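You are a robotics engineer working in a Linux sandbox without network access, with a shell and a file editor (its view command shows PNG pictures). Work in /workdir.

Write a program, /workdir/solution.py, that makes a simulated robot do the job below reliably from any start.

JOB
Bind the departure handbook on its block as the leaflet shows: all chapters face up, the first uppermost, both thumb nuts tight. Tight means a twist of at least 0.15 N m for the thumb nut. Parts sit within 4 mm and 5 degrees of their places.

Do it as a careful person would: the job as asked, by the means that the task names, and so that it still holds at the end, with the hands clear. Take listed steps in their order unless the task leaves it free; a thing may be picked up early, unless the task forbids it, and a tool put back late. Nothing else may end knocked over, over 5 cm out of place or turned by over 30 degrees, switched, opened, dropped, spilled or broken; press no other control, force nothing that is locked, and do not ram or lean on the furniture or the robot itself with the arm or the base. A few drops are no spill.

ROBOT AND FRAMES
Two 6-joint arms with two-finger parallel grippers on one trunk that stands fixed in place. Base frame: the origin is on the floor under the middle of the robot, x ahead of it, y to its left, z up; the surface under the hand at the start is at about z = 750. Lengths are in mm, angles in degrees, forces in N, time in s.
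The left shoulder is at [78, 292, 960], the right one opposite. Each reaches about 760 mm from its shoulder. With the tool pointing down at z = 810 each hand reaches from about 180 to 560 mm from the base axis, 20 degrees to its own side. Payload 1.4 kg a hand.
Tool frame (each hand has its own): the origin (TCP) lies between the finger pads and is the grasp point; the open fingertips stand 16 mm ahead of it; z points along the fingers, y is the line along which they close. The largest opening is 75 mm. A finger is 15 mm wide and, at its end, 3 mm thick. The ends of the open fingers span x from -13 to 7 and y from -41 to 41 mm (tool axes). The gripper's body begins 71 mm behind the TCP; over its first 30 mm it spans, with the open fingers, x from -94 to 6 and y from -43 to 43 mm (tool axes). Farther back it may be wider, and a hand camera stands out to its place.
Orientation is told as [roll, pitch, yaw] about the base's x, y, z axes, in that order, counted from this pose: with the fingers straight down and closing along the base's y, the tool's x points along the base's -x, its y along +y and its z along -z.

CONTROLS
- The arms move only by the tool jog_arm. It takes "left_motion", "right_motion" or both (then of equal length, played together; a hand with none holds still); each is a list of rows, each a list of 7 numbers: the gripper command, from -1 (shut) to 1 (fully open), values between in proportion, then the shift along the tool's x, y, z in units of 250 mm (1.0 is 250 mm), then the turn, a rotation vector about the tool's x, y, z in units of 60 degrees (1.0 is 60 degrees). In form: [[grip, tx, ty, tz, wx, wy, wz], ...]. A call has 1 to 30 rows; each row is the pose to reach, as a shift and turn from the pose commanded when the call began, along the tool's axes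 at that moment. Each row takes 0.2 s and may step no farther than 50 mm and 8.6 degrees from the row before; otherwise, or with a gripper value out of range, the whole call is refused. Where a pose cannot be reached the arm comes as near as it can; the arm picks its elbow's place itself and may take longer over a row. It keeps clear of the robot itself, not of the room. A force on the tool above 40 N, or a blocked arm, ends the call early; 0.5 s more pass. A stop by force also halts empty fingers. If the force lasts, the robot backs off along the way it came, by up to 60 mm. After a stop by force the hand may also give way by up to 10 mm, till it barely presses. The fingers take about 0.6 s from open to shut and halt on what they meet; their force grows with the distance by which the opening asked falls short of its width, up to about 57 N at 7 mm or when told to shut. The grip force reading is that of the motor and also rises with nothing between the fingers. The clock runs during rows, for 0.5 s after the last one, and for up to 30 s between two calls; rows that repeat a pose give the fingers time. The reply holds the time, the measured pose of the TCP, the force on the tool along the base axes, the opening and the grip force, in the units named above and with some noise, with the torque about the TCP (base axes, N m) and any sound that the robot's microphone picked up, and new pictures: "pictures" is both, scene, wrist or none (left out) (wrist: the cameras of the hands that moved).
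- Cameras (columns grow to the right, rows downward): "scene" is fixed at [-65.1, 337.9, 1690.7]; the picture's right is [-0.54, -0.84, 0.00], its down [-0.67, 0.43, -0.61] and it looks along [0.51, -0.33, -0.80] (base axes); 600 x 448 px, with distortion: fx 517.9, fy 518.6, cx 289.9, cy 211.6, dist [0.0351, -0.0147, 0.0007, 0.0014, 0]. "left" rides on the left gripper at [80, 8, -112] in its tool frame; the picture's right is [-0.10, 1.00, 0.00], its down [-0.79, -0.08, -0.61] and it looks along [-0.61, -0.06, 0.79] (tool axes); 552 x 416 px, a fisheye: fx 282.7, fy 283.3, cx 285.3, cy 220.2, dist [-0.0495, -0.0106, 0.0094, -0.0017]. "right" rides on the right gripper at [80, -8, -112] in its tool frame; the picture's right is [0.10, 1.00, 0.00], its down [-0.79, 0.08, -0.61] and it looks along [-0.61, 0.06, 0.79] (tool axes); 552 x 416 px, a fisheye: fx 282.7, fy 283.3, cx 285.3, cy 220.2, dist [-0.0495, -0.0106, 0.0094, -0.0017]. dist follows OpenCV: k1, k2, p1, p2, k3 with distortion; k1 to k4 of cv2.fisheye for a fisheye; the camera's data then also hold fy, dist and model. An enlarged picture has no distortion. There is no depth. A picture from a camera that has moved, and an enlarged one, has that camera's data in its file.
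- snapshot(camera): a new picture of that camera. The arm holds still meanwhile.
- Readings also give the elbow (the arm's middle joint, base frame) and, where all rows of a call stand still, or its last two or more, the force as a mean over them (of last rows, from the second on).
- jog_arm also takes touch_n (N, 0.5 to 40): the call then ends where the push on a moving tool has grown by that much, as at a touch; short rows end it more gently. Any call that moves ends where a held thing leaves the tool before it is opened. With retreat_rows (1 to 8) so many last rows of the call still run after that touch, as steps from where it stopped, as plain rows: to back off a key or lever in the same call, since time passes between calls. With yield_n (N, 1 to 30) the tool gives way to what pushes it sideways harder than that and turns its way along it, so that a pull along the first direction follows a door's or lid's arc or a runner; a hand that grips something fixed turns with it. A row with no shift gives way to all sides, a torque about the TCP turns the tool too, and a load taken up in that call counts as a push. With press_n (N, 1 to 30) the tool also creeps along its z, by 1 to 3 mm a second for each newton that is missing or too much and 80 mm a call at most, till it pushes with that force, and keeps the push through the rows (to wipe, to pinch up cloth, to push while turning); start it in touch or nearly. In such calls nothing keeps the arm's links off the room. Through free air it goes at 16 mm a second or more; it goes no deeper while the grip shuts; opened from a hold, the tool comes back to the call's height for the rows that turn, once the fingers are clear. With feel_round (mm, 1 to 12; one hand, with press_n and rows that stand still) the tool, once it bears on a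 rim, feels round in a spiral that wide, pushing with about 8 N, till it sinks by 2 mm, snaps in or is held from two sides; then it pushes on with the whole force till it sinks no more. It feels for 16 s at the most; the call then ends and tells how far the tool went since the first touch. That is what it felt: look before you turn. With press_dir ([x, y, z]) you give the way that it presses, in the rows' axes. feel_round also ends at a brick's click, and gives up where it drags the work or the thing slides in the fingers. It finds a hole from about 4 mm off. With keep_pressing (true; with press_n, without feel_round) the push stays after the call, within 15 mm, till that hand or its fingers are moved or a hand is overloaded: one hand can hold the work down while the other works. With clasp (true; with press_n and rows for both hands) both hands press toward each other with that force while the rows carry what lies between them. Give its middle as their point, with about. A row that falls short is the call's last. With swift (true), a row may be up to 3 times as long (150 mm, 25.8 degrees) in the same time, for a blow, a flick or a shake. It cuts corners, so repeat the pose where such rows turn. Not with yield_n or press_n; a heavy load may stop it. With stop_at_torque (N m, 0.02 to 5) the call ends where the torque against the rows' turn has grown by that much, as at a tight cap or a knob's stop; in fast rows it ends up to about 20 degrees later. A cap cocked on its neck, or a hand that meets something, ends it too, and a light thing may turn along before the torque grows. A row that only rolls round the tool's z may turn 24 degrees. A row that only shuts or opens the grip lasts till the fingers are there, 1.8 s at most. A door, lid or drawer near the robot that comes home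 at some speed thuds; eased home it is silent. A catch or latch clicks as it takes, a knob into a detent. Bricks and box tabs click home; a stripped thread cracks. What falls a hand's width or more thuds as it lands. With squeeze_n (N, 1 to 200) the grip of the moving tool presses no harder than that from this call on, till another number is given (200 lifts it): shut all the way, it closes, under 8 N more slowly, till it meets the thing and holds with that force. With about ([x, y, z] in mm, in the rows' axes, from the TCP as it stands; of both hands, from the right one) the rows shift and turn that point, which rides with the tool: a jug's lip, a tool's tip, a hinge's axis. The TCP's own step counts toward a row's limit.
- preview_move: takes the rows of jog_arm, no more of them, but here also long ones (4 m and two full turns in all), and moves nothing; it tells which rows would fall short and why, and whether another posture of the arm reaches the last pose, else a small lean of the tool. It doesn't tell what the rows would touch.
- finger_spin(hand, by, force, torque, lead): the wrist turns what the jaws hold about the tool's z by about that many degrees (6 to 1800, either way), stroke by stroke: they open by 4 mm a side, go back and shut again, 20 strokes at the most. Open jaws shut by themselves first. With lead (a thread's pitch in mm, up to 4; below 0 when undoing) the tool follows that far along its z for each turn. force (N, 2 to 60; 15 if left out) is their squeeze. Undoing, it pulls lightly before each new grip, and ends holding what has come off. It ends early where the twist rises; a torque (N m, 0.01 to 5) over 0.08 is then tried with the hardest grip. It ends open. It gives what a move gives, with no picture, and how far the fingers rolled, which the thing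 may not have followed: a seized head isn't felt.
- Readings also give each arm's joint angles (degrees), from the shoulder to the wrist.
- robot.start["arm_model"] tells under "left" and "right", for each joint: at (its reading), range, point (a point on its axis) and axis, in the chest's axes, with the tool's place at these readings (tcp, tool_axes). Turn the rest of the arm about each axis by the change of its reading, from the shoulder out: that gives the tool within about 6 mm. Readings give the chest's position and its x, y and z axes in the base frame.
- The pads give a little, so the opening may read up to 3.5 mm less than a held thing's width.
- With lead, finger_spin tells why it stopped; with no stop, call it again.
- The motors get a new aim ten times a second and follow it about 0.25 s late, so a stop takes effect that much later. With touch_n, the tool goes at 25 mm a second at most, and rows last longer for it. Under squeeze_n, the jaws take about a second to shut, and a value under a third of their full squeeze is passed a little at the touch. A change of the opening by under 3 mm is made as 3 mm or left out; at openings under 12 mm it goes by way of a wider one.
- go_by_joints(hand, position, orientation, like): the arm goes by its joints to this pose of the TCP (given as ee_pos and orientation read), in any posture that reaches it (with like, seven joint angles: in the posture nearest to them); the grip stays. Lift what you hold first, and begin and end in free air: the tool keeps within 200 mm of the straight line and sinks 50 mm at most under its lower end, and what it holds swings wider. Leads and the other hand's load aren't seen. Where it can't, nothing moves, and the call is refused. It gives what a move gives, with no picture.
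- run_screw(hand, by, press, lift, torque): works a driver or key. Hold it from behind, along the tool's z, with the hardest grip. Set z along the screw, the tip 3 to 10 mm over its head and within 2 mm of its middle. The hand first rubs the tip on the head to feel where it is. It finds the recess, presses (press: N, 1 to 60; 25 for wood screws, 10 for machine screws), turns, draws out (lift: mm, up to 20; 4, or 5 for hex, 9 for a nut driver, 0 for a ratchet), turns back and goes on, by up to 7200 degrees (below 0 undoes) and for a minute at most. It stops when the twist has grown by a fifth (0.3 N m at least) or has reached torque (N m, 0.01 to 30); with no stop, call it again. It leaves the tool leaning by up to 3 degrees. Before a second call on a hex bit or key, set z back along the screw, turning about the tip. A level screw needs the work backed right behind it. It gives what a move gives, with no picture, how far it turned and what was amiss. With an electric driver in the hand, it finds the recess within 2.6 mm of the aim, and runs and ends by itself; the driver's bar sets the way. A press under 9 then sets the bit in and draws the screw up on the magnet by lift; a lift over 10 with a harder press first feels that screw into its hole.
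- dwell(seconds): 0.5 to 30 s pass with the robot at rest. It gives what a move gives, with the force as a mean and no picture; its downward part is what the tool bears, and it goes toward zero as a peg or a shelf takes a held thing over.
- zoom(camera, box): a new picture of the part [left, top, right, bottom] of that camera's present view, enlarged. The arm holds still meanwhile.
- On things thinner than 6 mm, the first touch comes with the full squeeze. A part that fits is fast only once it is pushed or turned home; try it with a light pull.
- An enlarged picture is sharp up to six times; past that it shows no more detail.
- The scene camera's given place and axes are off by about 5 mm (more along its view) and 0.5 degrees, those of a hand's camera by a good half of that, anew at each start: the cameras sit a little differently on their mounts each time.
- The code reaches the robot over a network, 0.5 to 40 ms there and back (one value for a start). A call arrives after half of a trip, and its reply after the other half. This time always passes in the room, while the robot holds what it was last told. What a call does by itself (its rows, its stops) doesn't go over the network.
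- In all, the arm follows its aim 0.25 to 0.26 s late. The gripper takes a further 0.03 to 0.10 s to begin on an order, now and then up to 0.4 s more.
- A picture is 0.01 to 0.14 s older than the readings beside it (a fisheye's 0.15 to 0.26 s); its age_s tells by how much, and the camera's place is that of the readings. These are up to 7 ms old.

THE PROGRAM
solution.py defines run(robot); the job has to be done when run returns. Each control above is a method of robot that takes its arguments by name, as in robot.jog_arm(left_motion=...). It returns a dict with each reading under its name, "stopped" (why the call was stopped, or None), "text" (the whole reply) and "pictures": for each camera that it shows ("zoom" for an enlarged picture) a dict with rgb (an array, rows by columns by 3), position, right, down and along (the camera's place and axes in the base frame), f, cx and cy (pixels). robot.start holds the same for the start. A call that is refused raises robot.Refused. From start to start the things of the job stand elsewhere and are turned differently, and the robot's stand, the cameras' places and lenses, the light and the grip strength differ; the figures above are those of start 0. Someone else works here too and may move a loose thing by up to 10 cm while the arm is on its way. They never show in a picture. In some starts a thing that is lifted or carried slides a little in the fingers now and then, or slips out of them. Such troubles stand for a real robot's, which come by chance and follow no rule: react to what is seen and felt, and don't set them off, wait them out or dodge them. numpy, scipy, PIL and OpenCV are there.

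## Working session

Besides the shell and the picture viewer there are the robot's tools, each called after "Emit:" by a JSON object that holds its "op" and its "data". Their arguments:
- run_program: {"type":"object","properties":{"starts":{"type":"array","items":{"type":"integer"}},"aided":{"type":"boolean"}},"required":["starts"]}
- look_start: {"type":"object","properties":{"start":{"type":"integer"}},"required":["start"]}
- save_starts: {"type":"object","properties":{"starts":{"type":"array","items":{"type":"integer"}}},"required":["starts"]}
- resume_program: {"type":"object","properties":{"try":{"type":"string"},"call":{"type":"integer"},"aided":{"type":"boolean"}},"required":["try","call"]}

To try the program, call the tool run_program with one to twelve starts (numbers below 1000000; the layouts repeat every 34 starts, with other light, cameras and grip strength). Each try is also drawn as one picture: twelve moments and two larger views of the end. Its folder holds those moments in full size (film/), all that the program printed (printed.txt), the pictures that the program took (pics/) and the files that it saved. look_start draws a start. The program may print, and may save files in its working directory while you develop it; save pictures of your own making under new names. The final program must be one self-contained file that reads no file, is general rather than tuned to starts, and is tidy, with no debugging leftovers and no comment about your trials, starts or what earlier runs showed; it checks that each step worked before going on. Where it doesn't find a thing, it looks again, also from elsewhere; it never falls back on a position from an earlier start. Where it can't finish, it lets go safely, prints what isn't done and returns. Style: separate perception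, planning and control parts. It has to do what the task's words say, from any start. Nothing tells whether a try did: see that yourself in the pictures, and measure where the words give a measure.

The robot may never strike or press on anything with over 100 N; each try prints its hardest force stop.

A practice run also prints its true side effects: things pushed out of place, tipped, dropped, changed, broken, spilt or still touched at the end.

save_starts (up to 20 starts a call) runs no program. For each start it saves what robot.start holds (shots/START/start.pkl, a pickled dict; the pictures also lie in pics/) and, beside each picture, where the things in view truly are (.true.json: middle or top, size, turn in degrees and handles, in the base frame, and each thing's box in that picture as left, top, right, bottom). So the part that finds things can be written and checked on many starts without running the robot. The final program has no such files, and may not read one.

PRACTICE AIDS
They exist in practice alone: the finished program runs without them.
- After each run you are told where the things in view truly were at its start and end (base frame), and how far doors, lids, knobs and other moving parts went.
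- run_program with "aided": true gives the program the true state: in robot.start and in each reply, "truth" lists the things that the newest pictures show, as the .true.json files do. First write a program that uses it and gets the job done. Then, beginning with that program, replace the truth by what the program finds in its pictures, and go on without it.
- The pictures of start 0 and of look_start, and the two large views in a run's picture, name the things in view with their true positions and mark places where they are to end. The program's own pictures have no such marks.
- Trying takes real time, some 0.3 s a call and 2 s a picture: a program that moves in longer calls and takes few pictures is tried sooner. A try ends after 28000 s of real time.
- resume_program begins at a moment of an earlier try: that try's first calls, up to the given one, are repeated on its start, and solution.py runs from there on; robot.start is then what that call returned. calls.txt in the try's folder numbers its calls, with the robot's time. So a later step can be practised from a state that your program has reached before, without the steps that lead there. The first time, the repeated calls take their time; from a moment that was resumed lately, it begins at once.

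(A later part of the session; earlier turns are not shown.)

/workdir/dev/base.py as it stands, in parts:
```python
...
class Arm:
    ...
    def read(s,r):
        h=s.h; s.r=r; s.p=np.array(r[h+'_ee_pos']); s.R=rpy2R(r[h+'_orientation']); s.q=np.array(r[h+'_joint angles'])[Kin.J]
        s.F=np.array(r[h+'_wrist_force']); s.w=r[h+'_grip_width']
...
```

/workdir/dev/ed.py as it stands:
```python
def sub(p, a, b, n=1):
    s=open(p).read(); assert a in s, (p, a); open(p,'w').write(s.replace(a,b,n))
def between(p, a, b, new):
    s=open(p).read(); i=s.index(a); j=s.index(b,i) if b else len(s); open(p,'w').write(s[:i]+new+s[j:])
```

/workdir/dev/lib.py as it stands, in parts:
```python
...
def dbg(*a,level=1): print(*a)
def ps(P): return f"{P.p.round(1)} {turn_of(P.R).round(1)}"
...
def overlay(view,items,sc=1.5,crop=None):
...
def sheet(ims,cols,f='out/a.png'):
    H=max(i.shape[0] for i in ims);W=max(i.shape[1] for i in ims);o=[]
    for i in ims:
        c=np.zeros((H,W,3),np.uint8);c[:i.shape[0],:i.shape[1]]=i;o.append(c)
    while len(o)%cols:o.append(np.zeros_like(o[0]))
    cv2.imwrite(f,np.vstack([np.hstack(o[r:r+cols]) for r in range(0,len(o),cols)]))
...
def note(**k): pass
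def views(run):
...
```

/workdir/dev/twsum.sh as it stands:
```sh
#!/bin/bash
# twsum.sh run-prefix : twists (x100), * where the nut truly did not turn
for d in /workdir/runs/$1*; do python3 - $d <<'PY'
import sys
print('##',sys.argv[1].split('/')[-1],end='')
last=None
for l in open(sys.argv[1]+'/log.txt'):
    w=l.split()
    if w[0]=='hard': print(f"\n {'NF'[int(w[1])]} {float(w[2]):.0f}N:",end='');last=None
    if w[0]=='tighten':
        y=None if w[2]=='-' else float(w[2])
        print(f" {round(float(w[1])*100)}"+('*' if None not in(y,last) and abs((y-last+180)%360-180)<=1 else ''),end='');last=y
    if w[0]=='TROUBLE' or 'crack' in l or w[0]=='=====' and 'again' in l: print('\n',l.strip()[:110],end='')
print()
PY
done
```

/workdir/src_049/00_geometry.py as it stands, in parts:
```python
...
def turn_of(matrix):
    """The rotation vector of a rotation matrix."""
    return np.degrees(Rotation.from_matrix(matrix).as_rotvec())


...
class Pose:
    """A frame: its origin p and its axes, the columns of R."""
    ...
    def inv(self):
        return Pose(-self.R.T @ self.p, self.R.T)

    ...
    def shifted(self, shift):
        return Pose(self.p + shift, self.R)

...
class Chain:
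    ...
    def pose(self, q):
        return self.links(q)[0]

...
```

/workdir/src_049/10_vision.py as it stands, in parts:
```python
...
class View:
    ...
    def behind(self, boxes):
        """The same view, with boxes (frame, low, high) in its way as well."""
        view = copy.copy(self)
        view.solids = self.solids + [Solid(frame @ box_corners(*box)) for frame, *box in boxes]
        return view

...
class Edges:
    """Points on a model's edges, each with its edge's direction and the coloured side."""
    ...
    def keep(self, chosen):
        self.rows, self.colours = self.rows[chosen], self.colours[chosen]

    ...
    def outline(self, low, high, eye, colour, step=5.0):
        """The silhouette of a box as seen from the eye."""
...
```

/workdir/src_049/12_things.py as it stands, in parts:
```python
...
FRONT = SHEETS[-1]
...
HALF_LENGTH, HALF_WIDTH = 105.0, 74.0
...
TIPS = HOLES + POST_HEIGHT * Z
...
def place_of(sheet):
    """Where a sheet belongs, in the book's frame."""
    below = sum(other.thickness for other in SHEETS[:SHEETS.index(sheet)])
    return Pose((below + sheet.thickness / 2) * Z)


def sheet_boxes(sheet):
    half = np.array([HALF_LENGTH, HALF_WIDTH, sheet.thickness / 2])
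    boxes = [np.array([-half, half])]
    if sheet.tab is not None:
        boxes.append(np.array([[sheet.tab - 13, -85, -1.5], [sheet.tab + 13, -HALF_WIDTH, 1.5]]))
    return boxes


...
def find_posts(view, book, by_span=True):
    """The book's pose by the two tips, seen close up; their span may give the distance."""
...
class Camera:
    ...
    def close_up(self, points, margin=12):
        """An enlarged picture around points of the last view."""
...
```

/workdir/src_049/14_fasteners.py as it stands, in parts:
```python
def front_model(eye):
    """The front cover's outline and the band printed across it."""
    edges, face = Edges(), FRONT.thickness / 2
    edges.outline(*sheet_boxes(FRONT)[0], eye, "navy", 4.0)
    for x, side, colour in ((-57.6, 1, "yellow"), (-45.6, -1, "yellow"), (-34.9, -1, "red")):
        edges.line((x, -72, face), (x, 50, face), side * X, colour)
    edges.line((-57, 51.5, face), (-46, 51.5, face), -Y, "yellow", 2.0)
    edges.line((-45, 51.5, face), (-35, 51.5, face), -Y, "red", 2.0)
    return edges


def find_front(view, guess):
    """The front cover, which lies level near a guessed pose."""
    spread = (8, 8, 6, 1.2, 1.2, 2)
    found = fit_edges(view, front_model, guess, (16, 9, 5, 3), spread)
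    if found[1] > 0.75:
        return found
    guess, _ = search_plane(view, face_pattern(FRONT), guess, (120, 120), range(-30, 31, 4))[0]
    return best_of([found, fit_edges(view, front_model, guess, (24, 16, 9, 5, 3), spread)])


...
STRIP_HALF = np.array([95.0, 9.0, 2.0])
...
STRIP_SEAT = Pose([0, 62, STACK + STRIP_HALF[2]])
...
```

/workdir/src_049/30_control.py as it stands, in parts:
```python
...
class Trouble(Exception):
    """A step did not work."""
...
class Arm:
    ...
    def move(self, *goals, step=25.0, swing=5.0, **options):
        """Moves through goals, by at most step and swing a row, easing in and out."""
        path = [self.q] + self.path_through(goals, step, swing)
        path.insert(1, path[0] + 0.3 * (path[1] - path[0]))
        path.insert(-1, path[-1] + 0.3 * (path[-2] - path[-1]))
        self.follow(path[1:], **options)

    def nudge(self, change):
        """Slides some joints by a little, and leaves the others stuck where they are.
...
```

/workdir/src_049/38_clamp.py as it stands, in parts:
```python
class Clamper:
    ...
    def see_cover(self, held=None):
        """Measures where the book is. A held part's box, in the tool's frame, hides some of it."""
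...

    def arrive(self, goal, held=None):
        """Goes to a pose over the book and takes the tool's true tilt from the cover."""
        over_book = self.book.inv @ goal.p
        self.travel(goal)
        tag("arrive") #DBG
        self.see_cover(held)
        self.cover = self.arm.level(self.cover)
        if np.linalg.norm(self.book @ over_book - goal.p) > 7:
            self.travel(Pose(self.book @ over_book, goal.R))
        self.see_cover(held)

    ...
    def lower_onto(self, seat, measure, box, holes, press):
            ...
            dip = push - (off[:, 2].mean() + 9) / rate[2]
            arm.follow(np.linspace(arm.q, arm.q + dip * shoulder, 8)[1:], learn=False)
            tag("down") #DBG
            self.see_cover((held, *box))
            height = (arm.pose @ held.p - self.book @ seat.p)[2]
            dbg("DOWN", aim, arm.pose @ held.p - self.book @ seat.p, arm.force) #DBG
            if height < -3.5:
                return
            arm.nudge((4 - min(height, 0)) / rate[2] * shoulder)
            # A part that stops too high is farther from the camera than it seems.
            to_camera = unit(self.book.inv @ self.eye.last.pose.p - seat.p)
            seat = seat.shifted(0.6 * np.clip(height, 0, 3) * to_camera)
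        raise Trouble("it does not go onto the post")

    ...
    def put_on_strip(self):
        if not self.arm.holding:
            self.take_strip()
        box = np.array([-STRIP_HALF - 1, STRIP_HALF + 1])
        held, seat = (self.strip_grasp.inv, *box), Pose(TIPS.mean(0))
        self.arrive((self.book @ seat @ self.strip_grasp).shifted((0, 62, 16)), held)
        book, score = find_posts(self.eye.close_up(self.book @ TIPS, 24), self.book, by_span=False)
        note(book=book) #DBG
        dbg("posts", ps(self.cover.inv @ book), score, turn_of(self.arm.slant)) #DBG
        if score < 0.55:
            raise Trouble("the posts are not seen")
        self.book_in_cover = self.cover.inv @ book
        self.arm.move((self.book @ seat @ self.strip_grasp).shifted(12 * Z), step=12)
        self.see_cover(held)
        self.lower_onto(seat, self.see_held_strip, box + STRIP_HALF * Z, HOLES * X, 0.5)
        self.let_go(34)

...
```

```bash
cd /workdir && for s in 188 201 135; do echo == $s; sed -n '/put on the clamping strip/,/screw on the near/p' runs/049_start$s/log.txt | grep "^held\|^DOWN\|TROUBLE\|^posts\|^strip\|^shut" | cut -c1-110; done; echo; for f in runs/04[689]_start*/log.txt; do echo -n "$(echo $f | cut -d/ -f2 | sed s/_start/:/)=$(sed -n '/put on the clamping strip/,/screw on the near/p' $f | grep -c '^DOWN') "; done
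```

```text
== 188
strip [579.8 356.1 773.4] [0. -1.4 29.4] 0.99
strip [576.9 353.4 770.9] [0.3 -2.4 29.9] 1.0
shut 16.9 [2.8 1. 3.9] [-0.1 0.5 0.1]
posts [1.3 0.4 -29.5] [-0. -0. 0.4] 1.13 [-1.11 -1.19 -0. ]
held [-1.4 0. -5.3] [0.2 -0.4 -0.3] 0.97
DOWN [0. 0. 0.] [-1.54 0.08 -3.13] [-6.9 1.6 2.7]
held [-2. -0.7 1. ] [0.2 -0.3 0.7] 0.2
TROUBLE the clamping strip is not seen in the hand
strip lies [0. -2.1 -0. ] [-0. 0. -0.1] 0.26
posts [2.2 0. -29.5] [-0. -0. 0.7] 1.12 [-0.88 -1.04 -0. ]
held [-1.5 0. -5.4] [0.2 -0.5 -0.3] 0.92
DOWN [0. 0. 0.] [-0.25 0.16 1.2 ] [-9.2 1.8 3.2]
held [-1.4 0. -5.2] [0.2 -0.6 -0.2] 0.97
DOWN [0. 0. 0.] [0.33 0.12 0.37] [-11.5 1.7 2.9]
held [-1.2 -0.2 -5.2] [-0.2 -0.3 -0. ] 0.71
DOWN [-1.2 0. 0. ] [-2.24 0.18 -3.45] [-5.7 1.4 1.4]
held [-1.4 0.2 -5.1] [0.1 -0.7 -0.2] 0.85
DOWN [1.2 0. 0. ] [0.57 -0.09 -0.1 ] [-5.8 2. 3.9]
held [-1.1 0.1 -4.8] [-0. -0.3 -0. ] 0.74
DOWN [0. 1.2 0. ] [-1.05 1.01 -4.39] [-5.9 0.6 3.1]
strip lies [-0.4 1.4 1.3] [-0. 0.2 -0.1] 0.87
== 201
strip [510.1 429.9 770.3] [0.1 -1.1 18.7] 1.0
strip [506.3 431.4 770.6] [0.3 -1.8 19.2] 0.93
shut 16.9 [-0.1 -0.5 1.2] [0.1 -0.3 -0. ]
posts [0.3 0.6 -29.5] [-0. -0. 0.5] 1.16 [1.86 -3.47 -0. ]
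held [1.5 0.1 -2. ] [-0.2 0.5 0. ] 0.95
DOWN [0. 0. 0.] [-0.48 -0.59 -2.49] [1.7 1.1 1.8]
held [8.8 0.1 -2.7] [-0. 0.3 -0.1] 0.46
TROUBLE the clamping strip is not seen in the hand
strip lies [19.6 -1.2 0.6] [0. 0.1 -0.2] 0.38
posts [0.1 0.6 -29.5] [-0. 0. 0.6] 1.17 [1.51 -3.01 0. ]
held [1.5 0. -1.6] [-0.2 0.3 -0.1] 0.97
DOWN [0. 0. 0.] [-0.17 -0.35 -3.65] [-4.7 -0.7 0.3]
strip lies [0.7 -0.2 0.1] [-0. 0.2 -0.2] 0.86
== 135
strip [545.5 291.1 770.3] [0.5 0.9 -14.7] 0.98
strip [551.3 289.4 770.6] [0.5 0.8 -14.7] 0.98
shut 16.9 [-0.2 -1.3 0.6] [0.2 -0. 0.2]
posts [-3.5 -4. -29.5] [0. 0. 0.] 0.76 [-1.52 1.78 -0.03]
held [0.3 0. -2.5] [0. -0.1 -0.2] 0.89
DOWN [0. 0. 0.] [-0.53 -0.29 0.35] [-9.8 3.4 3. ]
held [0.6 0.2 -2.9] [-0.1 -0.2 -0. ] 1.0
DOWN [0. 0. 0.] [-0.62 -0.68 0.22] [-8. 2.1 0.8]
held [0.4 -0.2 -3. ] [0. -0.7 -0. ] 1.0
DOWN [-1.2 0. 0. ] [-1.11 -0.6 0. ] [-7.1 1.3 1.8]
held [3.5 -0.2 3.8] [0.1 -0.6 0.7] 0.18
TROUBLE the clamping strip is not seen in the hand
strip lies [17. -0.3 0.5] [0. 0.1 -0.6] 0.3
posts [0.6 -0.2 -29.5] [0. 0. 0.2] 0.55 [-1.19 1.67 -0.03]
held [0.7 0. -2.3] [0. -1.7 -0.1] 0.92
DOWN [0. 0. 0.] [-0.56 0.08 -0.91] [-3.1 0.6 2.1]
held [1.1 -0. -2.3] [0. -1.5 0.1] 0.69
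DOWN [0. 0. 0.] [-0.93 0.53 -6.18] [-7.5 1.6 0.8]
strip lies [-0.1 0.7 0.8] [-0. -0.3 -0. ] 0.94

046:101=4 046:104=1 046:109=1 046:120=3 046:133=1 046:147=1 046:151=2 046:157=1 046:72=1 046:73=1 046:84=1 046:98=1 048:140=1 048:141=1 048:142=1 048:145=1 048:150=1 048:154=3 048:155=1 048:160=0 048:162=1 048:167=1 048:168=1 048:169=1 049:135=5 049:160=1 049:170=1 049:171=1 049:172=29 049:173=2 049:177=1 049:178=1 049:180=6 049:181=1 049:188=6 049:201=2 
```

```bash
cd /workdir && for s in 049_start180 046_start101 046_start120 048_start154 046_start151 049_start173; do echo == $s; sed -n '/put on the clamping strip/,/screw on the near/p' runs/$s/log.txt | grep -B2 "^DOWN\|^held\|^strip lies" | grep "^held\|^DOWN\|TROUBLE\|^off\|^strip lies" | cut -c1-110; done; dev/twsum.sh 049 | cut -c1-200 | head -80; python3 dev/t48.py 049
```

```text
== 049_start180
held [1.8 0.1 -0.2] [-0.2 0.2 -0. ] 0.98
off [0.7 -0.42 4.07 0.7 -0.39 4.09] miss 0.17
DOWN [0. 0. 0.] [-0.18 -0.28 -0.12] [-5.4 2. 3.1]
held [-0.6 0.2 0. ] [-0.1 0.8 -0.1] 0.63
off [1.23 0.1 3.37 1.24 -0.11 2.87] miss 0.61
DOWN [0. 0. 0.] [1.16 0.1 -0.36] [-8. 3.1 2.7]
held [1.8 0.1 -0.5] [-0.1 0.8 -0.2] 0.93
off [0.56 -0.45 7.21 0.57 -0.59 7.49] miss 0.21
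DOWN [-1.2 0. 0. ] [-1.24 -0.51 -0.1 ] [-4.1 1.1 3.2]
held [1.9 -0. -0.5] [-0.1 0.9 -0.2] 0.92
off [2.26 -0.15 3.46 2.25 0.05 3.25] miss 0.45
DOWN [1.2 0. 0. ] [1.85 0.01 1.73] [-7.2 2. 2.9]
held [1.6 0.2 -0.5] [-0.3 1. -0.2] 0.97
off [0.13 0.99 2.72 0.13 0.87 3.05] miss 0.51
DOWN [0. 1.2 0. ] [-0.21 1.56 0.34] [-4.3 1.3 3.2]
held [1.9 -0.2 1.4] [0.1 2.6 0.1] 0.65
off [0.89 -1.29 2.17 0.88 -1.12 1.44] miss 0.6
DOWN [0. -1.2 0. ] [-0.52 -0.68 -9.04] [-7.5 1.6 0.1]
strip lies [0.2 -0.1 0.3] [0. -0.3 0.6] 0.91
== 046_start101
held [0.1 -0.3 -0.5] [-0.1 0.4 0.1] 0.98
off [0.87 -0.3 2.38 0.88 -0.28 2.17] miss 0.49
DOWN [0. 0. 0.] [0.26 -0.43 -2.17] [-5.6 1.4 1.3]
held [0.3 0. -0.5] [-0.1 0.4 0.1] 0.98
off [0.76 0.12 3.03 0.76 0.05 2.62] miss 0.31
DOWN [0. 0. 0.] [-0.53 0.25 -2.71] [-4.1 1.6 1.5]
held [0.2 -0.2 -0.6] [-0.1 0.4 0. ] 0.98
off [-0.6 0.11 3.21 -0.59 0.27 3.14] miss 0.45
DOWN [-1.2 0. 0. ] [-1.71 0.35 0.5 ] [-2.8 1.4 1.4]
held [0.7 -0. -0.6] [-0.1 0.4 0. ] 1.0
off [0.78 -0.37 3.63 0.8 -0.18 4.15] miss 1.23
DOWN [1.2 0. 0. ] [-1.14 0.1 -10.22] [-9.9 2.3 0.5]
strip lies [2.2 0.4 0.3] [0. -0.8 0.3] 0.87
== 046_start120
held [2.4 0.1 -0.8] [0.1 -0.2 -0.1] 0.98
off [-0.34 3.27 1.22 -0.32 2.73 1. ] miss 3.37
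DOWN [0. 0. 0.] [-0.47 3.43 0.71] [-4.8 2.1 4.8]
held [2.5 0.2 -0.9] [0. -0.2 -0. ] 0.97
off [2.36 -0.24 7.05 2.32 -0.15 9.3 ] miss 0.75
DOWN [0. 0. 0.] [-0.05 0.04 0.65] [-6.4 0.8 4.7]
held [2.3 -0.3 -1.1] [0.1 -0. -0.1] 0.91
off [0.26 -0.9 5.3 0.22 -0.02 6.75] miss 0.73
DOWN [-1.2 0. 0. ] [-1.14 -0.4 -7.94] [-0.2 0.4 2.7]
strip lies [0.1 -1.2 -0.7] [0. -0.4 0.9] 0.95
== 048_start154
held [3.2 -0.4 0.5] [0.1 0.1 -0. ] 1.0
off [0.91 0.02 4.34 0.9 0.28 3.44] miss 0.44
DOWN [0. 0. 0.] [0.5 0.21 2.58] [-7.2 1.1 3. ]
held [3. -0.1 1. ] [0.1 -0.1 0.1] 1.0
off [0.9 0.32 5.65 0.9 0.26 4.89] miss 0.66
DOWN [0. 0. 0.] [-0.53 0.05 -2.9 ] [-5.1 0.5 1. ]
held [2.9 -0.3 0.9] [0.1 0. 0. ] 0.98
off [-0.65 0.21 3.29 -0.65 0.02 1.43] miss 0.38
DOWN [-1.2 0. 0. ] [-0.34 0.06 -5.04] [-6.2 1.1 0.3]
strip lies [-1.6 -1. 1.6] [-0. -0.4 0.7] 0.98
== 046_start151
held [0.4 0.4 -1.8] [-0.1 0. -0.2] 0.87
off [-0.68 0.47 3.49 -0.7 0.44 2.06] miss 1.65
DOWN [0. 0. 0.] [-0.95 0.66 -1.06] [-7.4 3.2 4.5]
held [0.3 -0. -1.8] [-0.1 0.4 0. ] 0.98
off [0.97 -1.27 4.41 0.97 -1.11 3.72] miss 0.76
DOWN [0. 0. 0.] [-1.31 -1.69 -7.01] [-6.5 2.6 0.8]
strip lies [0.2 -0.5 0.4] [-0. -0.1 -0.3] 0.97
== 049_start173
held [0. -0.2 -0.6] [-0.4 0.2 -0.1] 0.97
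off [0.89 -0.14 3.42 0.88 -0.83 2.49] miss 0.68
DOWN [0. 0. 0.] [0.22 -0.51 -0.52] [-7.5 0.8 2.5]
held [0.1 -0.1 -0.1] [-0.3 0.1 -0.2] 0.95
off [0.94 -0.81 5.56 0.94 -1.04 4.89] miss 0.72
DOWN [0. 0. 0.] [-1.05 -0.67 -9.08] [-4. 1.5 0.3]
strip lies [1.4 -0.5 -0. ] [0. -0.3 -0.2] 0.95
## 049_start135
 TROUBLE the clamping strip is not seen in the hand
 N 51N: 6 3 0 -1 4 3 2 3 5 2 3 3 -1 3 1
 N 51N: 4 1 4 0 4 1 4 1 4 2 4 7 7 10 7
 N 51N: 11 11 9 8 9
 F 50N: 2 6 4 2 2 4 7 16 18 18
 F 51N: 1 0 4 5 2 6 0 5 3 1 4 2 2 3 5
 N 52N: 15 17 16 16 21 18 20 20 23 21 19 26 23 25 31
 F 51N: 3 2 4 3 3 5 3 1 0 5 4 6 3 3 0
 N 52N: 33 31 34 34 35 27* 31* 20* 27* 39 46 46 43 41 47
 F 51N: 0 1 -1 1 -1 0 2 3 6 6 9 9 12 14 13
 N 51N: 27 25* 32 34 34 33 39 41 39 46 48* 32* 9* 36* 54*
 F 51N: 3 5 3 10 11 16 18 16 19 22 26 24 30 28 25
 N 51N: 17 25* 51* 41* 35*
 F 51N: 23 34 29 37 42 42 42 43 16 18 13 48 46 40* 32*
 N 51N: 14 28* 53* 41* 39*
 F 51N: 40 40 40* 32* 16* 24 25 24 22 26 20 13* 33* 45* 51*
 F 51N: 20 26* 57* 52 38*
 F 51N: 28 22* 36* 60 44*
## 049_start160
 N 60N: 3 7 3 -1 1 -1 6 -1 1 4 5 5 3 5 1
 N 60N: 2 4 -2 1 -3 7 5 1 7 7 4 4 7 6 9
 N 60N: 8 8 7 9 14
 F 60N: 6 1 3 2 5 0 2 1 1 1 3 4 1 5 3
 F 60N: 4 3 1 1 6 3 4 0 -3 2 3 2 1 4 5
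 F 60N: 6 6 5 7 13 12 16
 F 60N: 12 15 17 18 20 17 21 18 23 24 26 36 38 38 44
 N 60N: 2 6 -4 3 -1 5 5 7 7 10 10 13 16 17 19
 F 60N: 25 31 18* 29* 34 35 37 37 42 44 46 46 46 52 57
 N 60N: 4 9 9 10 12 12 14 17 17 20 23 24 30 31 31
 F 60N: 22 17* 28 33 33 34 37 40 44 61 55* 27*
 N 60N: 20 7* 17 16 37 48* 37* 38* 36* 6*
 F 60N: 8 36* 55* 43* 42*
 N 60N: 53 57* 32* 6* 38* 56* 25*
## 049_start170
 N 57N: 3 2 1 1 0 4 4 3 1 1 2 0 -2 0 5
 N 57N: -2 4 3 0 -1 1 1 0 2 6 3 3 4 4 3
 N 57N: 9 15 11 12 15
 F 57N: 4 4 2 2 7 1 2 3 5 3 3 0 3 2 1
 F 57N: 4 5 2 3 2 3 0 4 1 3 -1 -1 1 4 1
 F 57N: 1 4 2 10 10 9
 F 57N: 9 12 13 12 19 15 21 20 22 21 25 22 25 35 40
 N 57N: 3 2 4 2 4 5 7 12 14 13 15 21 20 20 24
 F 57N: 23 22 26 28 34 36 34 25 33* 38 37 44 48 46 52
 N 57N: 10 14 14 11 19 16 19 21 21 25 26 26 28 34 38
 F 57N: 29 32 37 31 30* 40 47 47 46 56 54 72 56*
 N 57N: 22 48 72* 51*
 F 57N: 54 42* 18* 46* 62* 47*
 N 57N: 32 47* 70* 50*
## 049_start171
 N 52N: 2 3 3 1 1 1 4 1 4 3 0 3 4 0 0
 N 51N: 1 7 -1 0 1 4 4 3 5 5 1 9 4 6 12
 N 51N: 10 9 8 11 10
 F 51N: 2 4 5 4 7 7 3 4 1 1 3 4 3 5 3
 F 51N: 4 7 1 2 1 5 3 4 5 3 0 2 5 4 2
 F 51N: 3 4 5 8 7 13 12 12
 F 51N: 12 10 14 20 12 19 17 18 21 25 23 22 27 32 26
 N 51N: 7 5 1 0 3 9 7 8 8 5 9 12 17 19 18
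 F 51N: 17 25 24 20 15* 24 28 28 31 31 35 33 40 37 38
 N 51N: 4 10 9 8 13 12 13 11 17 18 21 25 29 26 31
 F 51N: 25 17* 27* 26 35 36 34 43 39 38 57 38*
 N 51N: 15 19 17 24 24* 16* 53* 52* 28*
 F 51N: 22 7* 43* 42* 35* 33* 33* 32* 23*
 N 51N: 39 42* 32* 27* 25* 15* 40* 46*
## 049_start172
 TROUBLE the right arm was stopped: stopped in row 6 (right hand): the held thing left the tool; the commanded 
 TROUBLE it does not go onto the post
 TROUBLE the clamping strip is not seen in the hand
 TROUBLE it does not go onto the post
 TROUBLE the posts are not seen
 TROUBLE the posts are not seen
## 049_start173
 N 59N: 3 4 3 3 4 3 3 0 6 3 1 2 2 -1 3
 N 59N: 5 3 7 3 6 2 2 -1 5 8 5 10 9 7 8
 N 59N: 6 8 9 11 12
 F 59N: 4 3 3 1 7 4 1 2 3 4 3 0 2 2 0
 F 59N: 5 3 4 0 3 5 7 2 0 3 -1 1 0 5 2
 F 59N: 4 6 3 8 11 10 15
 F 59N: 13 13 17 18 15 19 18 23 21 20 24 30 33 30 33
 N 59N: -1 -13 0 2 -5 -2 -3 1 3 3 9 7 9 15 17
_start135
  N z_end 854.70 +-0.25 turn 2265 yaw_end -166 ramp 229 z: 9 9 8 8 7 7 6 6
  F z_end 854.81 +-0.25 turn 2425 yaw_end 154 ramp 592 z: 10 10 10 9 9 9 8 8 7 7 6
_start160
  N z_end 854.67 +-0.25 turn 2274 yaw_end 164 ramp 158 z: 9 9 8 8 7 7 6 6
  F z_end 854.61 +-0.25 turn 2310 yaw_end 9 ramp 261 z: 9 9 8 8 7 7 6 6
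_start170
  N z_end 854.71 +-0.25 turn 2262 yaw_end -179 ramp 237 z: 9 9 8 8 7 7 6 6
  F z_end 854.59 +-0.25 turn 2311 yaw_end 19 ramp 259 z: 9 9 8 8 7 7 6 6
_start171
  N z_end 854.92 +-0.00 turn 2271 yaw_end 47 ramp 158 z: 9 9 8 8 8 7 7 6
  F z_end 855.09 +-0.25 turn 2305 yaw_end -70 ramp 261 z: 9 9 9 8 8 7 7 6
_start173
  N z_end 854.68 +-0.25 turn 2270 yaw_end 106 ramp 138 z: 9 9 8 8 7 7 6 6
  F z_end 854.60 +-0.25 turn 2311 yaw_end 63 ramp 257 z: 9 9 8 8 7 7 6 6
_start177
  N z_end 854.69 +-0.25 turn 2266 yaw_end -87 ramp 255 z: 9 9 8 8 7 7 6 6
  F z_end 854.58 +-0.25 turn 2310 yaw_end -36 ramp 260 z: 9 9 8 8 7 7 6 6
_start178
  N z_end 854.68 +-0.25 turn 2270 yaw_end -11 ramp 244 z: 9 9 8 8 7 7 6 6
  F z_end 854.58 +-0.25 turn 2312 yaw_end -51 ramp 259 z: 9 9 8 8 7 7 6 6
_start180
  N z_end 854.92 +-0.00 turn 2274 yaw_end -108 ramp 167 z: 9 9 8 8 8 7 7 6
  F z_end 854.99 +-0.23 turn 2318 yaw_end -125 ramp 261 z: 10 10 10 9 9 8 8 7 7 6
_start181
  N z_end 854.66 +-0.25 turn 2280 yaw_end 123 ramp 251 z: 9 9 8 8 7 7 6 6
  F z_end 854.95 +-0.22 turn 2320 yaw_end -163 ramp 257 z: 10 10 10 9 9 8 8 7 7 6
_start188
  N z_end 855.06 +-0.24 turn 2313 yaw_end -146 ramp 260 z: 9 9 9 8 8 7 7 6
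  F z_end 855.09 +-0.24 turn 2288 yaw_end -128 ramp 362 z: 10 10 10 10 9 9 8 8 7 7 6
_start201
  N z_end 855.14 +-0.25 turn 2274 yaw_end 130 ramp 153 z: 9 9 9 8 8 7 7 6
  F z_end 854.99 +-0.25 turn 2320 yaw_end -122 ramp 260 z: 10 10 10 10 10 9 9 8 8 7 7 6
```

```bash
cd /workdir && cat dev/ed.py && python3 - <<'E'
exec(open('dev/ed.py').read())
sub('src/14_fasteners.py','''    """The front cover's outline and the band printed across it."""
    edges, face = Edges(), FRONT.thickness / 2
    edges.outline(*sheet_boxes(FRONT)[0], eye, "navy", 4.0)
''','''    """The front cover's printed band and its outline, but for the spine, which blurs with others."""
    edges, face = Edges(), FRONT.thickness / 2
    edges.outline(*sheet_boxes(FRONT)[0], eye, "navy", 4.0)
    edges.keep(edges.rows[:, 0, 1] < HALF_WIDTH - 1)
''')
E
sed -n 1,8p src/14_fasteners.py; cat src/34_stack.py
```

```text
def sub(p, a, b, n=1):
    s=open(p).read(); assert a in s, (p, a); open(p,'w').write(s.replace(a,b,n))
def between(p, a, b, new):
    s=open(p).read(); i=s.index(a); j=s.index(b,i) if b else len(s); open(p,'w').write(s[:i]+new+s[j:])
def front_model(eye):
    """The front cover's printed band and its outline, but for the spine, which blurs with others."""
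    edges, face = Edges(), FRONT.thickness / 2
    edges.outline(*sheet_boxes(FRONT)[0], eye, "navy", 4.0)
    edges.keep(edges.rows[:, 0, 1] < HALF_WIDTH - 1)
    for x, side, colour in ((-57.6, 1, "yellow"), (-45.6, -1, "yellow"), (-34.9, -1, "red")):
        edges.line((x, -72, face), (x, 50, face), side * X, colour)
    edges.line((-57, 51.5, face), (-46, 51.5, face), -Y, "yellow", 2.0)
class Guide:
    """Steers a held thing by the other hand's camera, to which the readings are tied by a bias."""

    def __init__(self, arm):
        self.arm, self.grasp = arm, Pose()
        self.shift, self.rotation, self.tied = np.zeros(3), np.zeros(3), False

    def tool_for(self, thing):
        tool = thing @ self.grasp
        return Pose(tool.p + self.shift, self.arm.slant @ turn(*self.rotation) @ tool.R)

    def expected(self):
        reading = self.arm.reading
        return Pose(reading.p - self.shift, turn(*-self.rotation) @ reading.R) @ self.grasp.inv

    def saw(self, thing):
        """Learns from where the thing is seen; a big surprise means that it slid in the fingers."""
        surprise = thing.inv @ self.expected()
        if self.tied and (np.hypot(*surprise.p[:2]) > 25 or abs(surprise.yaw) > 8):
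            self.grasp = Pose(surprise.p * (1, 1, 0), turn(0, 0, surprise.yaw)) @ self.grasp
        self.shift, self.rotation = (thing @ self.grasp).way_to(self.arm.reading)
        self.tied = True


def locate(eye, lookouts, find, name):
    """Looks for a thing that stands level, from one place after another.

    find(view) gives its pose, how well that is borne out, and whatever else is to be returned.
    """
    eye.arm.opening = Arm.WIDEST
    for target, height, pitch in lookouts:
        eye.arm.move(plan_view(eye, target, height * Z, turn(0, -pitch, 0) @ TOOL_DOWN))
        tag("locate") #DBG
        pose, support, *more = find(eye.look() if eye.calibrated else eye.calibrate())
        dbg(name, ps(pose), support) #DBG
        if support > 0.55:
            return eye.arm.level(pose), *more
    raise Trouble(f"the {name} is not found")


class Stacker:
    """Threads the sheets onto the posts: the right hand carries, the left hand's camera guides."""

    BOOK_LOOKOUTS = [((x, y, 800), 300, 5)
                     for x, y in ((300, 270), (330, 120), (380, 340), (240, 190))]
    SORTER_LOOKOUTS = [((x, y, 900), 220, 10) for x, y in ((270, -250), (300, -130), (300, -400))]
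    AIMS = np.c_[[(0.3, 0.0), (0.3, 0.6), (-0.4, 0.0), (1.0, 0.0), (0.3, -0.7)], np.zeros(5)]

    def __init__(self, watcher, eye):
        self.watcher, self.eye, self.arm = watcher, eye, eye.arm
        self.guide = Guide(self.arm)
        self.book = self.sorter = None
        self.stances = {}     # how the waiting sheets stand in the sorter
        self.tops = [None]    # the sheets that may lie uppermost on the book

    def survey(self):
        for arm in (self.watcher.arm, self.arm):
            if arm.pose.p[2] < 990:
                arm.move(Pose([*arm.pose.p[:2], 1000], turn(0, -10, 0) @ TOOL_DOWN))
        self.find_sorter(SHEETS)
        self.watch_book()

    def find_sorter(self, sheets):
        find = partial(find_sorter, sheets=sheets, near=(460, -250))
        self.sorter, self.stances = locate(self.eye, self.SORTER_LOOKOUTS, find, "sorter")
        dbg("slots", [int(pose.p[1]) for pose in self.stances.values()]) #DBG

    def watch_book(self):
        """Finds the book and brings the left hand's camera over its posts."""
        eye, arm = self.watcher, self.watcher.arm
        find = partial(find_book, tops=self.tops, near=(460, 170))
        book = locate(eye, self.BOOK_LOOKOUTS, find, "book")[0]
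        arm.move(plan_station(eye, book))
        arm.relax()
        tag("station") #DBG
        book, support = find_book(eye.look(), self.tops, book.p, (40, 40))
        dbg("book", ps(book), support) #DBG
        if support < 0.5:
            raise Trouble("the book is not where it was seen")
        self.book = arm.level(book)

    def sees_posts(self):
        if not self.book:
            return False
        tag("posts") #DBG
        book, score = find_posts(self.watcher.close_up(self.book @ TIPS, 16), self.book)
        note(book=book) #DBG
        dbg("posts", ps(self.book.inv @ book), score) #DBG
        if score > 0.55:
            self.book = book
        return score > 0.55

    def see_standing(self, sheet):
        """Measures the sorter anew. Returns how the waiting sheets stand in it."""
        stances = self.stances
        for aside in (-8, -70, 50):
            lookout = plan_slot_view(self.eye, self.sorter, stances[sheet], aside)
            self.arm.move(lookout, step=35, swing=7)
            tag("rlook") #DBG
            view = self.eye.look()
            sorter, support = track_sorter(view, stances, self.sorter)
            sorter = sorter if support > 0.5 else self.sorter
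            stance, own_support = find_stance(view, sheet, sorter, stances)
            note(S=sorter, k=SHEETS.index(sheet), stance=stance) #DBG
            dbg("sorter", ps(sorter), support, ps(stances[sheet].inv @ stance), own_support) #DBG
            if own_support > 0.45:
                self.sorter = self.arm.level(sorter)
                return {**stances, sheet: stance}
        self.sorter = None
        raise Trouble(f"the {sheet.name} is not seen in the sorter")

    def take_sheet(self, sheet):
        arm, waiting = self.arm, SHEETS[SHEETS.index(sheet):]
        if not self.sorter:
            self.find_sorter(waiting)
        self.stances = {other: self.stances[other] for other in waiting}
        grasp = plan_sheet_grasp(arm, sheet, self.book, self.sorter, self.stances)
        self.guide.grasp = grasp
        arm.opening = 20
        stances = self.see_standing(sheet)
        above = self.sorter @ stances[sheet] @ grasp.shifted(-52 * Y)
        arm.move(above)
        arm.settle(above, tries=2)
        tag("rpre") #DBG
        sorter, support = fit_edges(self.eye.look(), sorter_model(stances), self.sorter,
                                    (16, 10, 6, 3), (3, 4, 3, 0.5, 0.7, 1))
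        note(S=sorter, k=SHEETS.index(sheet), stance=stances[sheet]) #DBG
        dbg("rpre", ps(self.sorter.inv @ sorter), support) #DBG
        if support < 0.2:
            raise Trouble(f"the {sheet.name} is not where it was seen")
        hold = sorter @ stances[sheet] @ grasp
        arm.move(hold, step=12)
        arm.trim(hold, np.zeros(3), (3, 1.5, 3, 1, 1.5, 1), 3)
        arm.set_opening(0)
        dbg("shut", arm.width, arm.force) #DBG
        if not 1.5 < arm.width < 5:
            arm.set_opening(20)
            raise Trouble(f"the fingers missed the {sheet.name}")
        arm.load = (SHEET_WEIGHT, grasp.inv.p)
        arm.move((sorter @ self.stances[sheet] @ grasp).shifted(180 * Z), step=16)

    def see_held(self, sheet):
        """The middle between the held sheet's holes, on its lower face, relative to the tips."""
        seen, support = find_face(self.watcher.look(), sheet, self.guide.expected())
        note(S=seen, k=SHEETS.index(sheet), book=self.book, q=self.arm.q, grasp=self.guide.grasp) #DBG
        if support < 0.6:
            raise Trouble(f"the {sheet.name} is not seen in the hand")
        self.guide.saw(seen)
        holes = (self.book.inv @ seen @ Pose([0, 62, -sheet.thickness / 2])).shifted(-TIPS.mean(0))
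        dbg(TAG[0], self.arm.reply["time_s"], ps(holes), support, "bias", self.guide.shift.round(1), self.guide.rotation.round(1)) #DBG
        return holes

    def tool_over_posts(self, sheet, height, shift=(0, 0, 0)):
        """The tool's pose for a sheet over the posts, steep enough to leave the wrist room."""
        for pitch in np.arange(8, 16, 0.5):
            pose = sheet_over_posts(self.book, sheet, height, pitch)
            tool = self.guide.tool_for(pose.shifted(shift))
            if (self.arm.solve(tool, SIDEWAYS)[0] - self.arm.chain.low)[WRIST] > 5.5:
                break
        return tool

    def carry_to_posts(self, sheet):
        stages = ((150, -130), (90, -45), (38 if self.guide.tied else 55, -24))
        way = [self.tool_over_posts(sheet, height, y * Y) for height, y in stages]
        self.arm.move(*way, step=15, swing=4)
        tag("hover") #DBG
        self.see_held(sheet)
        if not self.sees_posts():
            raise Trouble("the posts are not where they were seen")

    def dip(self, sheet, change):
        """Dips an aligned sheet, and eases it on if it binds. Returns its height over the tips."""
        arm = self.arm
        arm.follow(np.linspace(arm.q, arm.q - change, 8)[1:], learn=False)
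        tag("down") #DBG
        height = self.see_held(sheet).p[2]
        if -3 <= height < -1.2:
            arm.move(self.tool_over_posts(sheet, -10), step=4, learn=False)
            tag("ease") #DBG
            height = self.see_held(sheet).p[2]
        return height

    def thread(self, sheet):
        """Aligns the holes over the tips and dips the sheet by the wrist till it sinks on."""
        arm, point = self.arm, self.guide.grasp.inv @ HOLES.mean(0)
        rate = arm.jacobian(point)[:3, WRIST]
        slope, wrist = rate / rate[2] * (1, 1, 0), np.eye(6)[WRIST] / rate[2]
        aims = itertools.cycle(self.AIMS)
        aim = next(aims)
        arm.move(self.tool_over_posts(sheet, 18), self.tool_over_posts(sheet, 6, aim + 7.5 * slope),
                 step=6, swing=2)
        for attempt in range(24):
            tag("align") #DBG
            holes = self.see_held(sheet)
            landing = holes @ (HOLES * X) - HOLES * X - (holes.p[2] + 1.5) * slope - aim
            miss = np.linalg.norm(landing[:, :2], axis=1).max()
            dbg('   miss', landing[:, :2].ravel().round(1)) #DBG
            goal = self.tool_over_posts(sheet, 5, aim + 6.5 * slope)
            if miss > 10:
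                arm.move(goal.shifted(3 * Z), step=5, swing=2)
            elif not 1.5 - 0.2 * attempt < holes.p[2] < 10 or miss > 1.0 + 0.03 * attempt:
                arm.trim(goal, point, (0.45, 0.45, 2, 2, 1.2, 0.5), 1)
            else:
                height = self.dip(sheet, (holes.p[2] + 13) * wrist)
                if height < -3:
                    return height
                arm.nudge((5 - height) * wrist)
                aim = next(aims)
        raise Trouble(f"the {sheet.name} does not go onto the posts")

    def release(self):
        arm = self.arm
        arm.set_opening(16)
        arm.move(*way_out(arm.pose, self.book), step=8, swing=3)
        arm.move(plan_rise(arm), step=35)

    def put_on(self, sheet):
        if not self.arm.holding:
            self.take_sheet(sheet)
        self.tops = [self.tops[0], sheet]
        self.carry_to_posts(sheet)
        height = min(release_height(sheet), self.thread(sheet) - 1)
        self.arm.move(self.tool_over_posts(sheet, height), step=4, learn=False)
        self.release()

    def lies_in_place(self, sheet):
        tag("check") #DBG
        view = self.watcher.look()
        if self.sees_posts():
            place = self.book @ place_of(sheet)
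            seen, support = fit_edges(view, face_model(sheet), place, (8, 5, 3, 3),
                                      (4, 4, 1.5, 0.5, 0.5, 2))
            dbg("lies", ps(place.inv @ seen), support) #DBG
            if support > 0.55 and seen.sits_at(place):
                self.tops = [sheet]
        return self.tops == [sheet]

    def recover(self):
        """Lifts the right hand clear and makes sure of the book's place."""
        if not self.arm.holding:
            self.arm.set_opening(20)
        self.arm.move(plan_rise(self.arm), step=12)
        self.watcher.look()
        if self.book and not self.sees_posts():
            self.watch_book()

    def finish(self):
        """Parks the right hand; a sheet that it still holds is laid on the book first."""
        if self.arm.holding:
            self.arm.move(*(self.tool_over_posts(FRONT, z, -20 * Y) for z in (30, -8)), step=8)
            self.release()
        self.arm.opening = Arm.WIDEST
        self.arm.move(plan_rise(self.arm), plan_rest(self.arm), step=35, swing=7)
```

```bash
cd /workdir && python3 - <<'E'
exec(open('dev/ed.py').read())
p='src/38_clamp.py'
sub('src/14_fasteners.py','''"""The front cover's printed band and its outline, but for the spine, which blurs with others."""''','''"""The front cover's printed band and its outline, less the spine, which blurs with others."""''')
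between(p,'''        book, score = find_posts(self.eye.close_up(self.book @ TIPS, 24)''','''        self.arm.move((self.book @ seat @ self.strip_grasp).shifted(12 * Z)''','''        self.see_posts()
''')
sub(p,'''    def arrive(self, goal, held=None):''','''    def see_posts(self):
        """Measures where the posts stand in the front cover's holes."""
        book = self.cover @ place_of(FRONT).inv
        seen, score = find_posts(self.eye.close_up(book @ TIPS, 24), book, by_span=False)
        note(book=seen) #DBG
        dbg("posts", ps(self.cover.inv @ seen), score, turn_of(self.arm.slant)) #DBG
        if score < 0.55 or np.abs(seen @ TIPS - book @ TIPS).max() > 3:
            raise Trouble("the posts are not seen in the front cover's holes")
        self.book_in_cover = self.cover.inv @ seen

    def arrive(self, goal, held=None):''')
sub(p,'''            arm.nudge((4 - min(height, 0)) / rate[2] * shoulder)
''','''            arm.nudge((4 - min(height, 0)) / rate[2] * shoulder)
            self.see_cover((held, *box))
''')
E
cat > dev/t63.py <<'E'
exec(open('dev/lib.py').read())
import sys
runs=sorted(glob.glob('runs/04[89]_start*'))[int(sys.argv[1])::4]
for run in runs:
    run=run.split('/')[1]
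    V=views(run);prev=None;rows=[]
    for i,v in enumerate(V):
        if v.model and set(v.n)=={'S'} and v.tag in('arrive','align','down','stroke') :
            S=v.n['S']
            if prev is not None and np.linalg.norm(prev.p-S.p)>45: continue
            if prev is not None:
                N,sup=find_front(v,prev)
                tipd=N@(0,62,15)-S@(0,62,15)
                rows.append([i,sup,*tipd])
            prev=S
    if not rows: continue
    r=np.array(rows);bad=r[(np.abs(r[:,2:4]).max(1)>1)|(r[:,1]<0.75)]
    print(run,len(r),'sup min/med',r[:,1].min().round(2),np.median(r[:,1]).round(2),'d',np.median(r[:,2:],0).round(2),'bad',bad.round(1).tolist()[:4])
E
for k in 0 1 2 3; do python3 dev/t63.py $k > out/t63_$k.txt & done; wait; cat out/t63_?.txt | cut -c1-200
```

```text
048_start141 73 sup min/med 0.88 0.94 d [ 0.03 -0.13  0.  ] bad [[102.0, 0.9, -0.4, -1.2, 1.1], [103.0, 0.9, -1.0, -3.5, 2.4], [105.0, 0.9, -0.7, -2.0, 1.6]]
048_start154 79 sup min/med 0.8 0.95 d [ 0.01 -0.19  0.01] bad [[95.0, 0.8, -0.3, -5.4, 1.1], [97.0, 0.8, 0.0, -4.8, 0.6], [98.0, 0.8, 0.0, -2.8, 0.3], [99.0, 0.9, 0.1, -1.4, 0.1]]
048_start167 74 sup min/med 0.83 0.96 d [ 0.   -0.21 -0.  ] bad [[89.0, 0.8, -0.6, -4.3, 2.0], [91.0, 0.8, -0.5, -3.3, 1.6], [92.0, 0.9, -0.6, -2.4, 1.7], [93.0, 0.9, -0.3, -1.5, 1.1]]
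049_start160 67 sup min/med 0.85 0.97 d [ 0.02 -0.08  0.01] bad [[87.0, 0.9, -0.7, -3.9, 2.9], [89.0, 0.9, -0.6, -2.1, 2.1], [90.0, 0.9, -0.5, -1.9, 1.9], [91.0, 0.9, -0.5, -2.0, 1.8]]
049_start173 70 sup min/med 0.87 0.98 d [ 0.01 -0.02  0.  ] bad [[87.0, 0.9, -0.8, -3.0, 2.0], [89.0, 0.9, -1.0, -2.9, 2.6], [90.0, 0.9, -1.0, -3.3, 2.6], [91.0, 0.9, -0.5, -1.4, 1.4]]
049_start181 71 sup min/med 0.82 0.98 d [-0.   -0.02 -0.  ] bad [[84.0, 0.8, -1.1, -4.6, 3.0], [86.0, 0.9, -1.2, -4.5, 3.4], [87.0, 0.9, -0.8, -2.7, 2.3], [88.0, 0.9, -0.7, -1.7, 1.7]]
048_start142 69 sup min/med 0.84 0.96 d [-0.01  0.81  0.  ] bad [[103.0, 0.8, -0.6, -3.7, 1.7], [105.0, 0.9, -0.4, -3.5, 1.3], [106.0, 0.9, -0.4, -2.6, 1.2], [107.0, 0.9, -0.4, -1.5, 0.9]]
048_start155 57 sup min/med 0.85 0.99 d [ 0.   -0.05 -0.01] bad [[99.0, 0.9, -1.7, -4.4, 3.3], [100.0, 0.9, -0.8, -1.7, 1.8], [101.0, 0.9, -1.1, -2.6, 2.2]]
048_start168 62 sup min/med 0.84 0.95 d [ 0.02 -0.06  0.01] bad [[85.0, 0.8, -1.3, -3.7, 2.6], [87.0, 0.9, -1.0, -2.6, 2.0]]
049_start170 64 sup min/med 0.91 0.94 d [ 0.01 -0.07  0.01] bad [[95.0, 0.9, -0.6, -1.9, 1.5], [97.0, 0.9, -0.4, -1.2, 1.3], [98.0, 0.9, -0.5, -1.3, 1.3]]
049_start177 71 sup min/med 0.82 0.95 d [ 0.01 -0.02  0.01] bad [[94.0, 0.8, -1.1, -3.8, 2.0], [95.0, 0.9, -0.8, -1.9, 1.6], [96.0, 0.9, -0.7, -2.0, 1.4], [97.0, 0.9, -0.7, -2.0, 1.5]]
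049_start188 99 sup min/med 0.79 0.96 d [ 0.01 -0.06  0.01] bad [[95.0, 0.9, -0.4, -6.6, 1.3], [97.0, 0.8, -0.5, -5.5, 1.4], [98.0, 0.8, -0.3, -3.8, 0.9], [99.0, 0.9, -0.1, -2.3, 0.5]]bash:  5838 Killed                     python3 dev/t63.py $k > out/t63_$k.txt
```

```bash
cd /workdir && cat > dev/t63.py <<'E'
exec(open('dev/lib.py').read())
import sys
run=sys.argv[1]
V=views(run);prev=None;rows=[]
I=[i for i,v in enumerate(V) if v.tag=='arrive' and 'book' in v.n]
if I:
    h=next(v for v in V[I[0]+1:] if not v.model and 'S' in v.n);held=h.pose.inv@h.n['S']
    end=next((i for i,v in enumerate(V) if i>I[0] and v.tag=='round'),len(V))
    last=max(i for i,v in enumerate(V[:end]) if v.tag=='down')
    for i,v in enumerate(V):
        if i>=I[0]-2 and v.model and set(v.n)=={'S'} and v.tag in('arrive','align','down','stroke') :
            S=v.n['S']
            if prev is not None and np.linalg.norm(prev.p-S.p)>45: continue
            if prev is not None and (i<=last or v.tag in('arrive','stroke')):
                boxes=[(prev@place_of(FRONT).inv@Pose([.8,.4,0])@STRIP_SEAT,-STRIP_HALF,STRIP_HALF)]
                if i<=last: boxes.append((v.pose@held,-STRIP_HALF-1,STRIP_HALF+1))
                N,sup=find_front(v.behind(boxes),prev)
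                rows.append([i,sup,*(N@(0,62,15)-S@(0,62,15))])
            prev=S
    r=np.array(rows);bad=r[(np.abs(r[:,2:4]).max(1)>1)|(r[:,1]<0.75)]
    print(run,len(r),'sup',r[:,1].min().round(2),np.median(r[:,1]).round(2),'d',np.median(r[:,2:],0).round(2),'bad',len(bad),bad.round(1).tolist()[:3])
E
ls runs | grep "^04[89]" | xargs -P 2 -n 1 python3 dev/t63.py | cut -c1-200
```

```text
048_start140 58 sup 0.87 0.95 d [ 0.01 -0.   -0.  ] bad 2 [[132.0, 1.0, -0.2, -2.4, -0.0], [147.0, 1.0, -0.2, -3.0, 0.1]]
048_start141 65 sup 0.89 0.94 d [ 0.05 -0.09  0.  ] bad 0 []
048_start145 52 sup 0.9 0.97 d [ 0.01 -0.04 -0.  ] bad 1 [[142.0, 1.0, -0.1, -2.4, 0.0]]
048_start142 63 sup 0.89 0.96 d [-0.   0.7  0. ] bad 29 [[107.0, 0.9, 0.3, 1.6, -0.8], [109.0, 0.9, 0.4, 1.5, -1.1], [117.0, 1.0, 0.3, 1.0, 0.1]]
048_start150 52 sup 0.9 0.93 d [ 0.01 -0.02  0.01] bad 0 []
048_start154 71 sup 0.82 0.95 d [ 0.04 -0.19  0.  ] bad 19 [[97.0, 0.9, 0.1, 1.1, -0.3], [99.0, 0.9, -0.1, -1.4, 0.4], [100.0, 0.9, 0.0, -1.5, 0.1]]
048_start155 51 sup 0.88 0.99 d [ 0.01 -0.03 -0.  ] bad 2 [[135.0, 1.0, -0.4, -4.2, 0.0], [150.0, 1.0, -0.3, -2.7, 0.0]]
048_start162 55 sup 0.86 0.91 d [ 0.01 -0.01 -0.  ] bad 0 []
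048_start167 58 sup 0.89 0.93 d [ 0.01 -0.14 -0.01] bad 5 [[89.0, 0.9, 0.1, 1.4, -0.2], [92.0, 0.9, 0.5, 2.1, -1.5], [94.0, 0.9, 0.1, 1.1, -0.4]]
048_start168 56 sup 0.9 0.93 d [ 0.02 -0.03  0.01] bad 1 [[113.0, 1.0, -0.2, -2.2, -0.0]]
048_start169 61 sup 0.89 0.95 d [ 0.01  0.   -0.  ] bad 1 [[120.0, 1.0, -0.2, -2.1, 0.0]]
049_start160 59 sup 0.88 0.97 d [ 0.02 -0.02  0.01] bad 1 [[143.0, 1.0, 0.2, -2.9, 0.0]]
049_start135 98 sup 0.87 0.94 d [ 0.02  0.02 -0.01] bad 4 [[90.0, 0.9, -1.3, -6.9, 1.9], [161.0, 0.9, -0.1, -2.1, -0.0], [174.0, 1.0, -0.4, -3.7, 0.0]]
049_start170 58 sup 0.91 0.94 d [ 0.01 -0.06  0.01] bad 0 []
049_start171 61 sup 0.9 0.94 d [ 0.02 -0.05  0.01] bad 0 []
049_start173 62 sup 0.9 0.98 d [ 0.02 -0.01  0.  ] bad 2 [[119.0, 1.0, -0.0, -2.0, -0.0], [148.0, 1.0, -0.1, -3.2, 0.0]]
049_start172 143 sup 0.79 0.9 d [ 0.23  0.6  -0.61] bad 6 [[98.0, 0.9, -1.3, -7.3, 2.1], [161.0, 0.9, -1.2, -5.5, 2.1], [163.0, 0.9, 0.6, 1.3, -1.4]]
049_start177 62 sup 0.9 0.94 d [ 0.02 -0.01  0.  ] bad 1 [[122.0, 1.0, -0.1, -1.8, 0.0]]
049_start178 58 sup 0.91 0.98 d [0.02 0.01 0.01] bad 1 [[149.0, 1.0, 0.2, -3.2, 0.0]]
049_start180 85 sup 0.9 0.97 d [ 0.02  0.03 -0.01] bad 1 [[167.0, 1.0, 0.2, -3.9, -0.0]]
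049_start181 63 sup 0.82 0.98 d [ 0.01 -0.01 -0.  ] bad 1 [[149.0, 1.0, 0.1, -3.4, 0.0]]
049_start188 86 sup 0.81 0.95 d [ 0.01 -0.01 -0.  ] bad 12 [[100.0, 0.9, 0.0, 1.1, -0.0], [112.0, 0.9, 0.1, 1.5, -0.4], [113.0, 0.9, 0.0, 1.0, -0.1]]
049_start201 78 sup 0.88 0.92 d [ 0.02  0.03 -0.  ] bad 0 []
```

```bash
cd /workdir && cat > dev/t64.py <<'E'
exec(open('dev/lib.py').read())
import sys
new=front_model
exec(open('src_049/14_fasteners.py').read().split('def find_front')[0].replace('front_model','old'))
ims=[]
for run,idx in (('048_start140',[132]),('048_start142',[107,117]),('048_start154',[99])):
    V=views(run)
    I=[i for i,v in enumerate(V) if v.tag=='arrive' and 'book' in v.n]
    h=next(v for v in V[I[0]+1:] if not v.model and 'S' in v.n);held=h.pose.inv@h.n['S']
    end=next((i for i,v in enumerate(V) if i>I[0] and v.tag=='round'),len(V))
    last=max(i for i,v in enumerate(V[:end]) if v.tag=='down')
    for i in idx:
        v=V[i];S=v.n['S'];print(run,i,v.tag,V[i-1].tag,V[i+1].tag,(S.inv@v.pose.p).round())
        boxes=[(S@place_of(FRONT).inv@Pose([.8,.4,0])@STRIP_SEAT,-STRIP_HALF,STRIP_HALF)]
        if i<=last: boxes.append((v.pose@held,-STRIP_HALF-1,STRIP_HALF+1))
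        ims.append(overlay(v.behind(boxes),[(old,S)],1.6))
sheet(ims,2)
E
python3 dev/t64.py
```

```text
048_start140 132 arrive stroke arrive [-25. -20. 169.]
048_start142 107 align align align [-88.  69. 128.]
048_start142 117 arrive arrive arrive [-60. -15. 165.]
048_start154 99 align align align [-108.   68.  114.]
```

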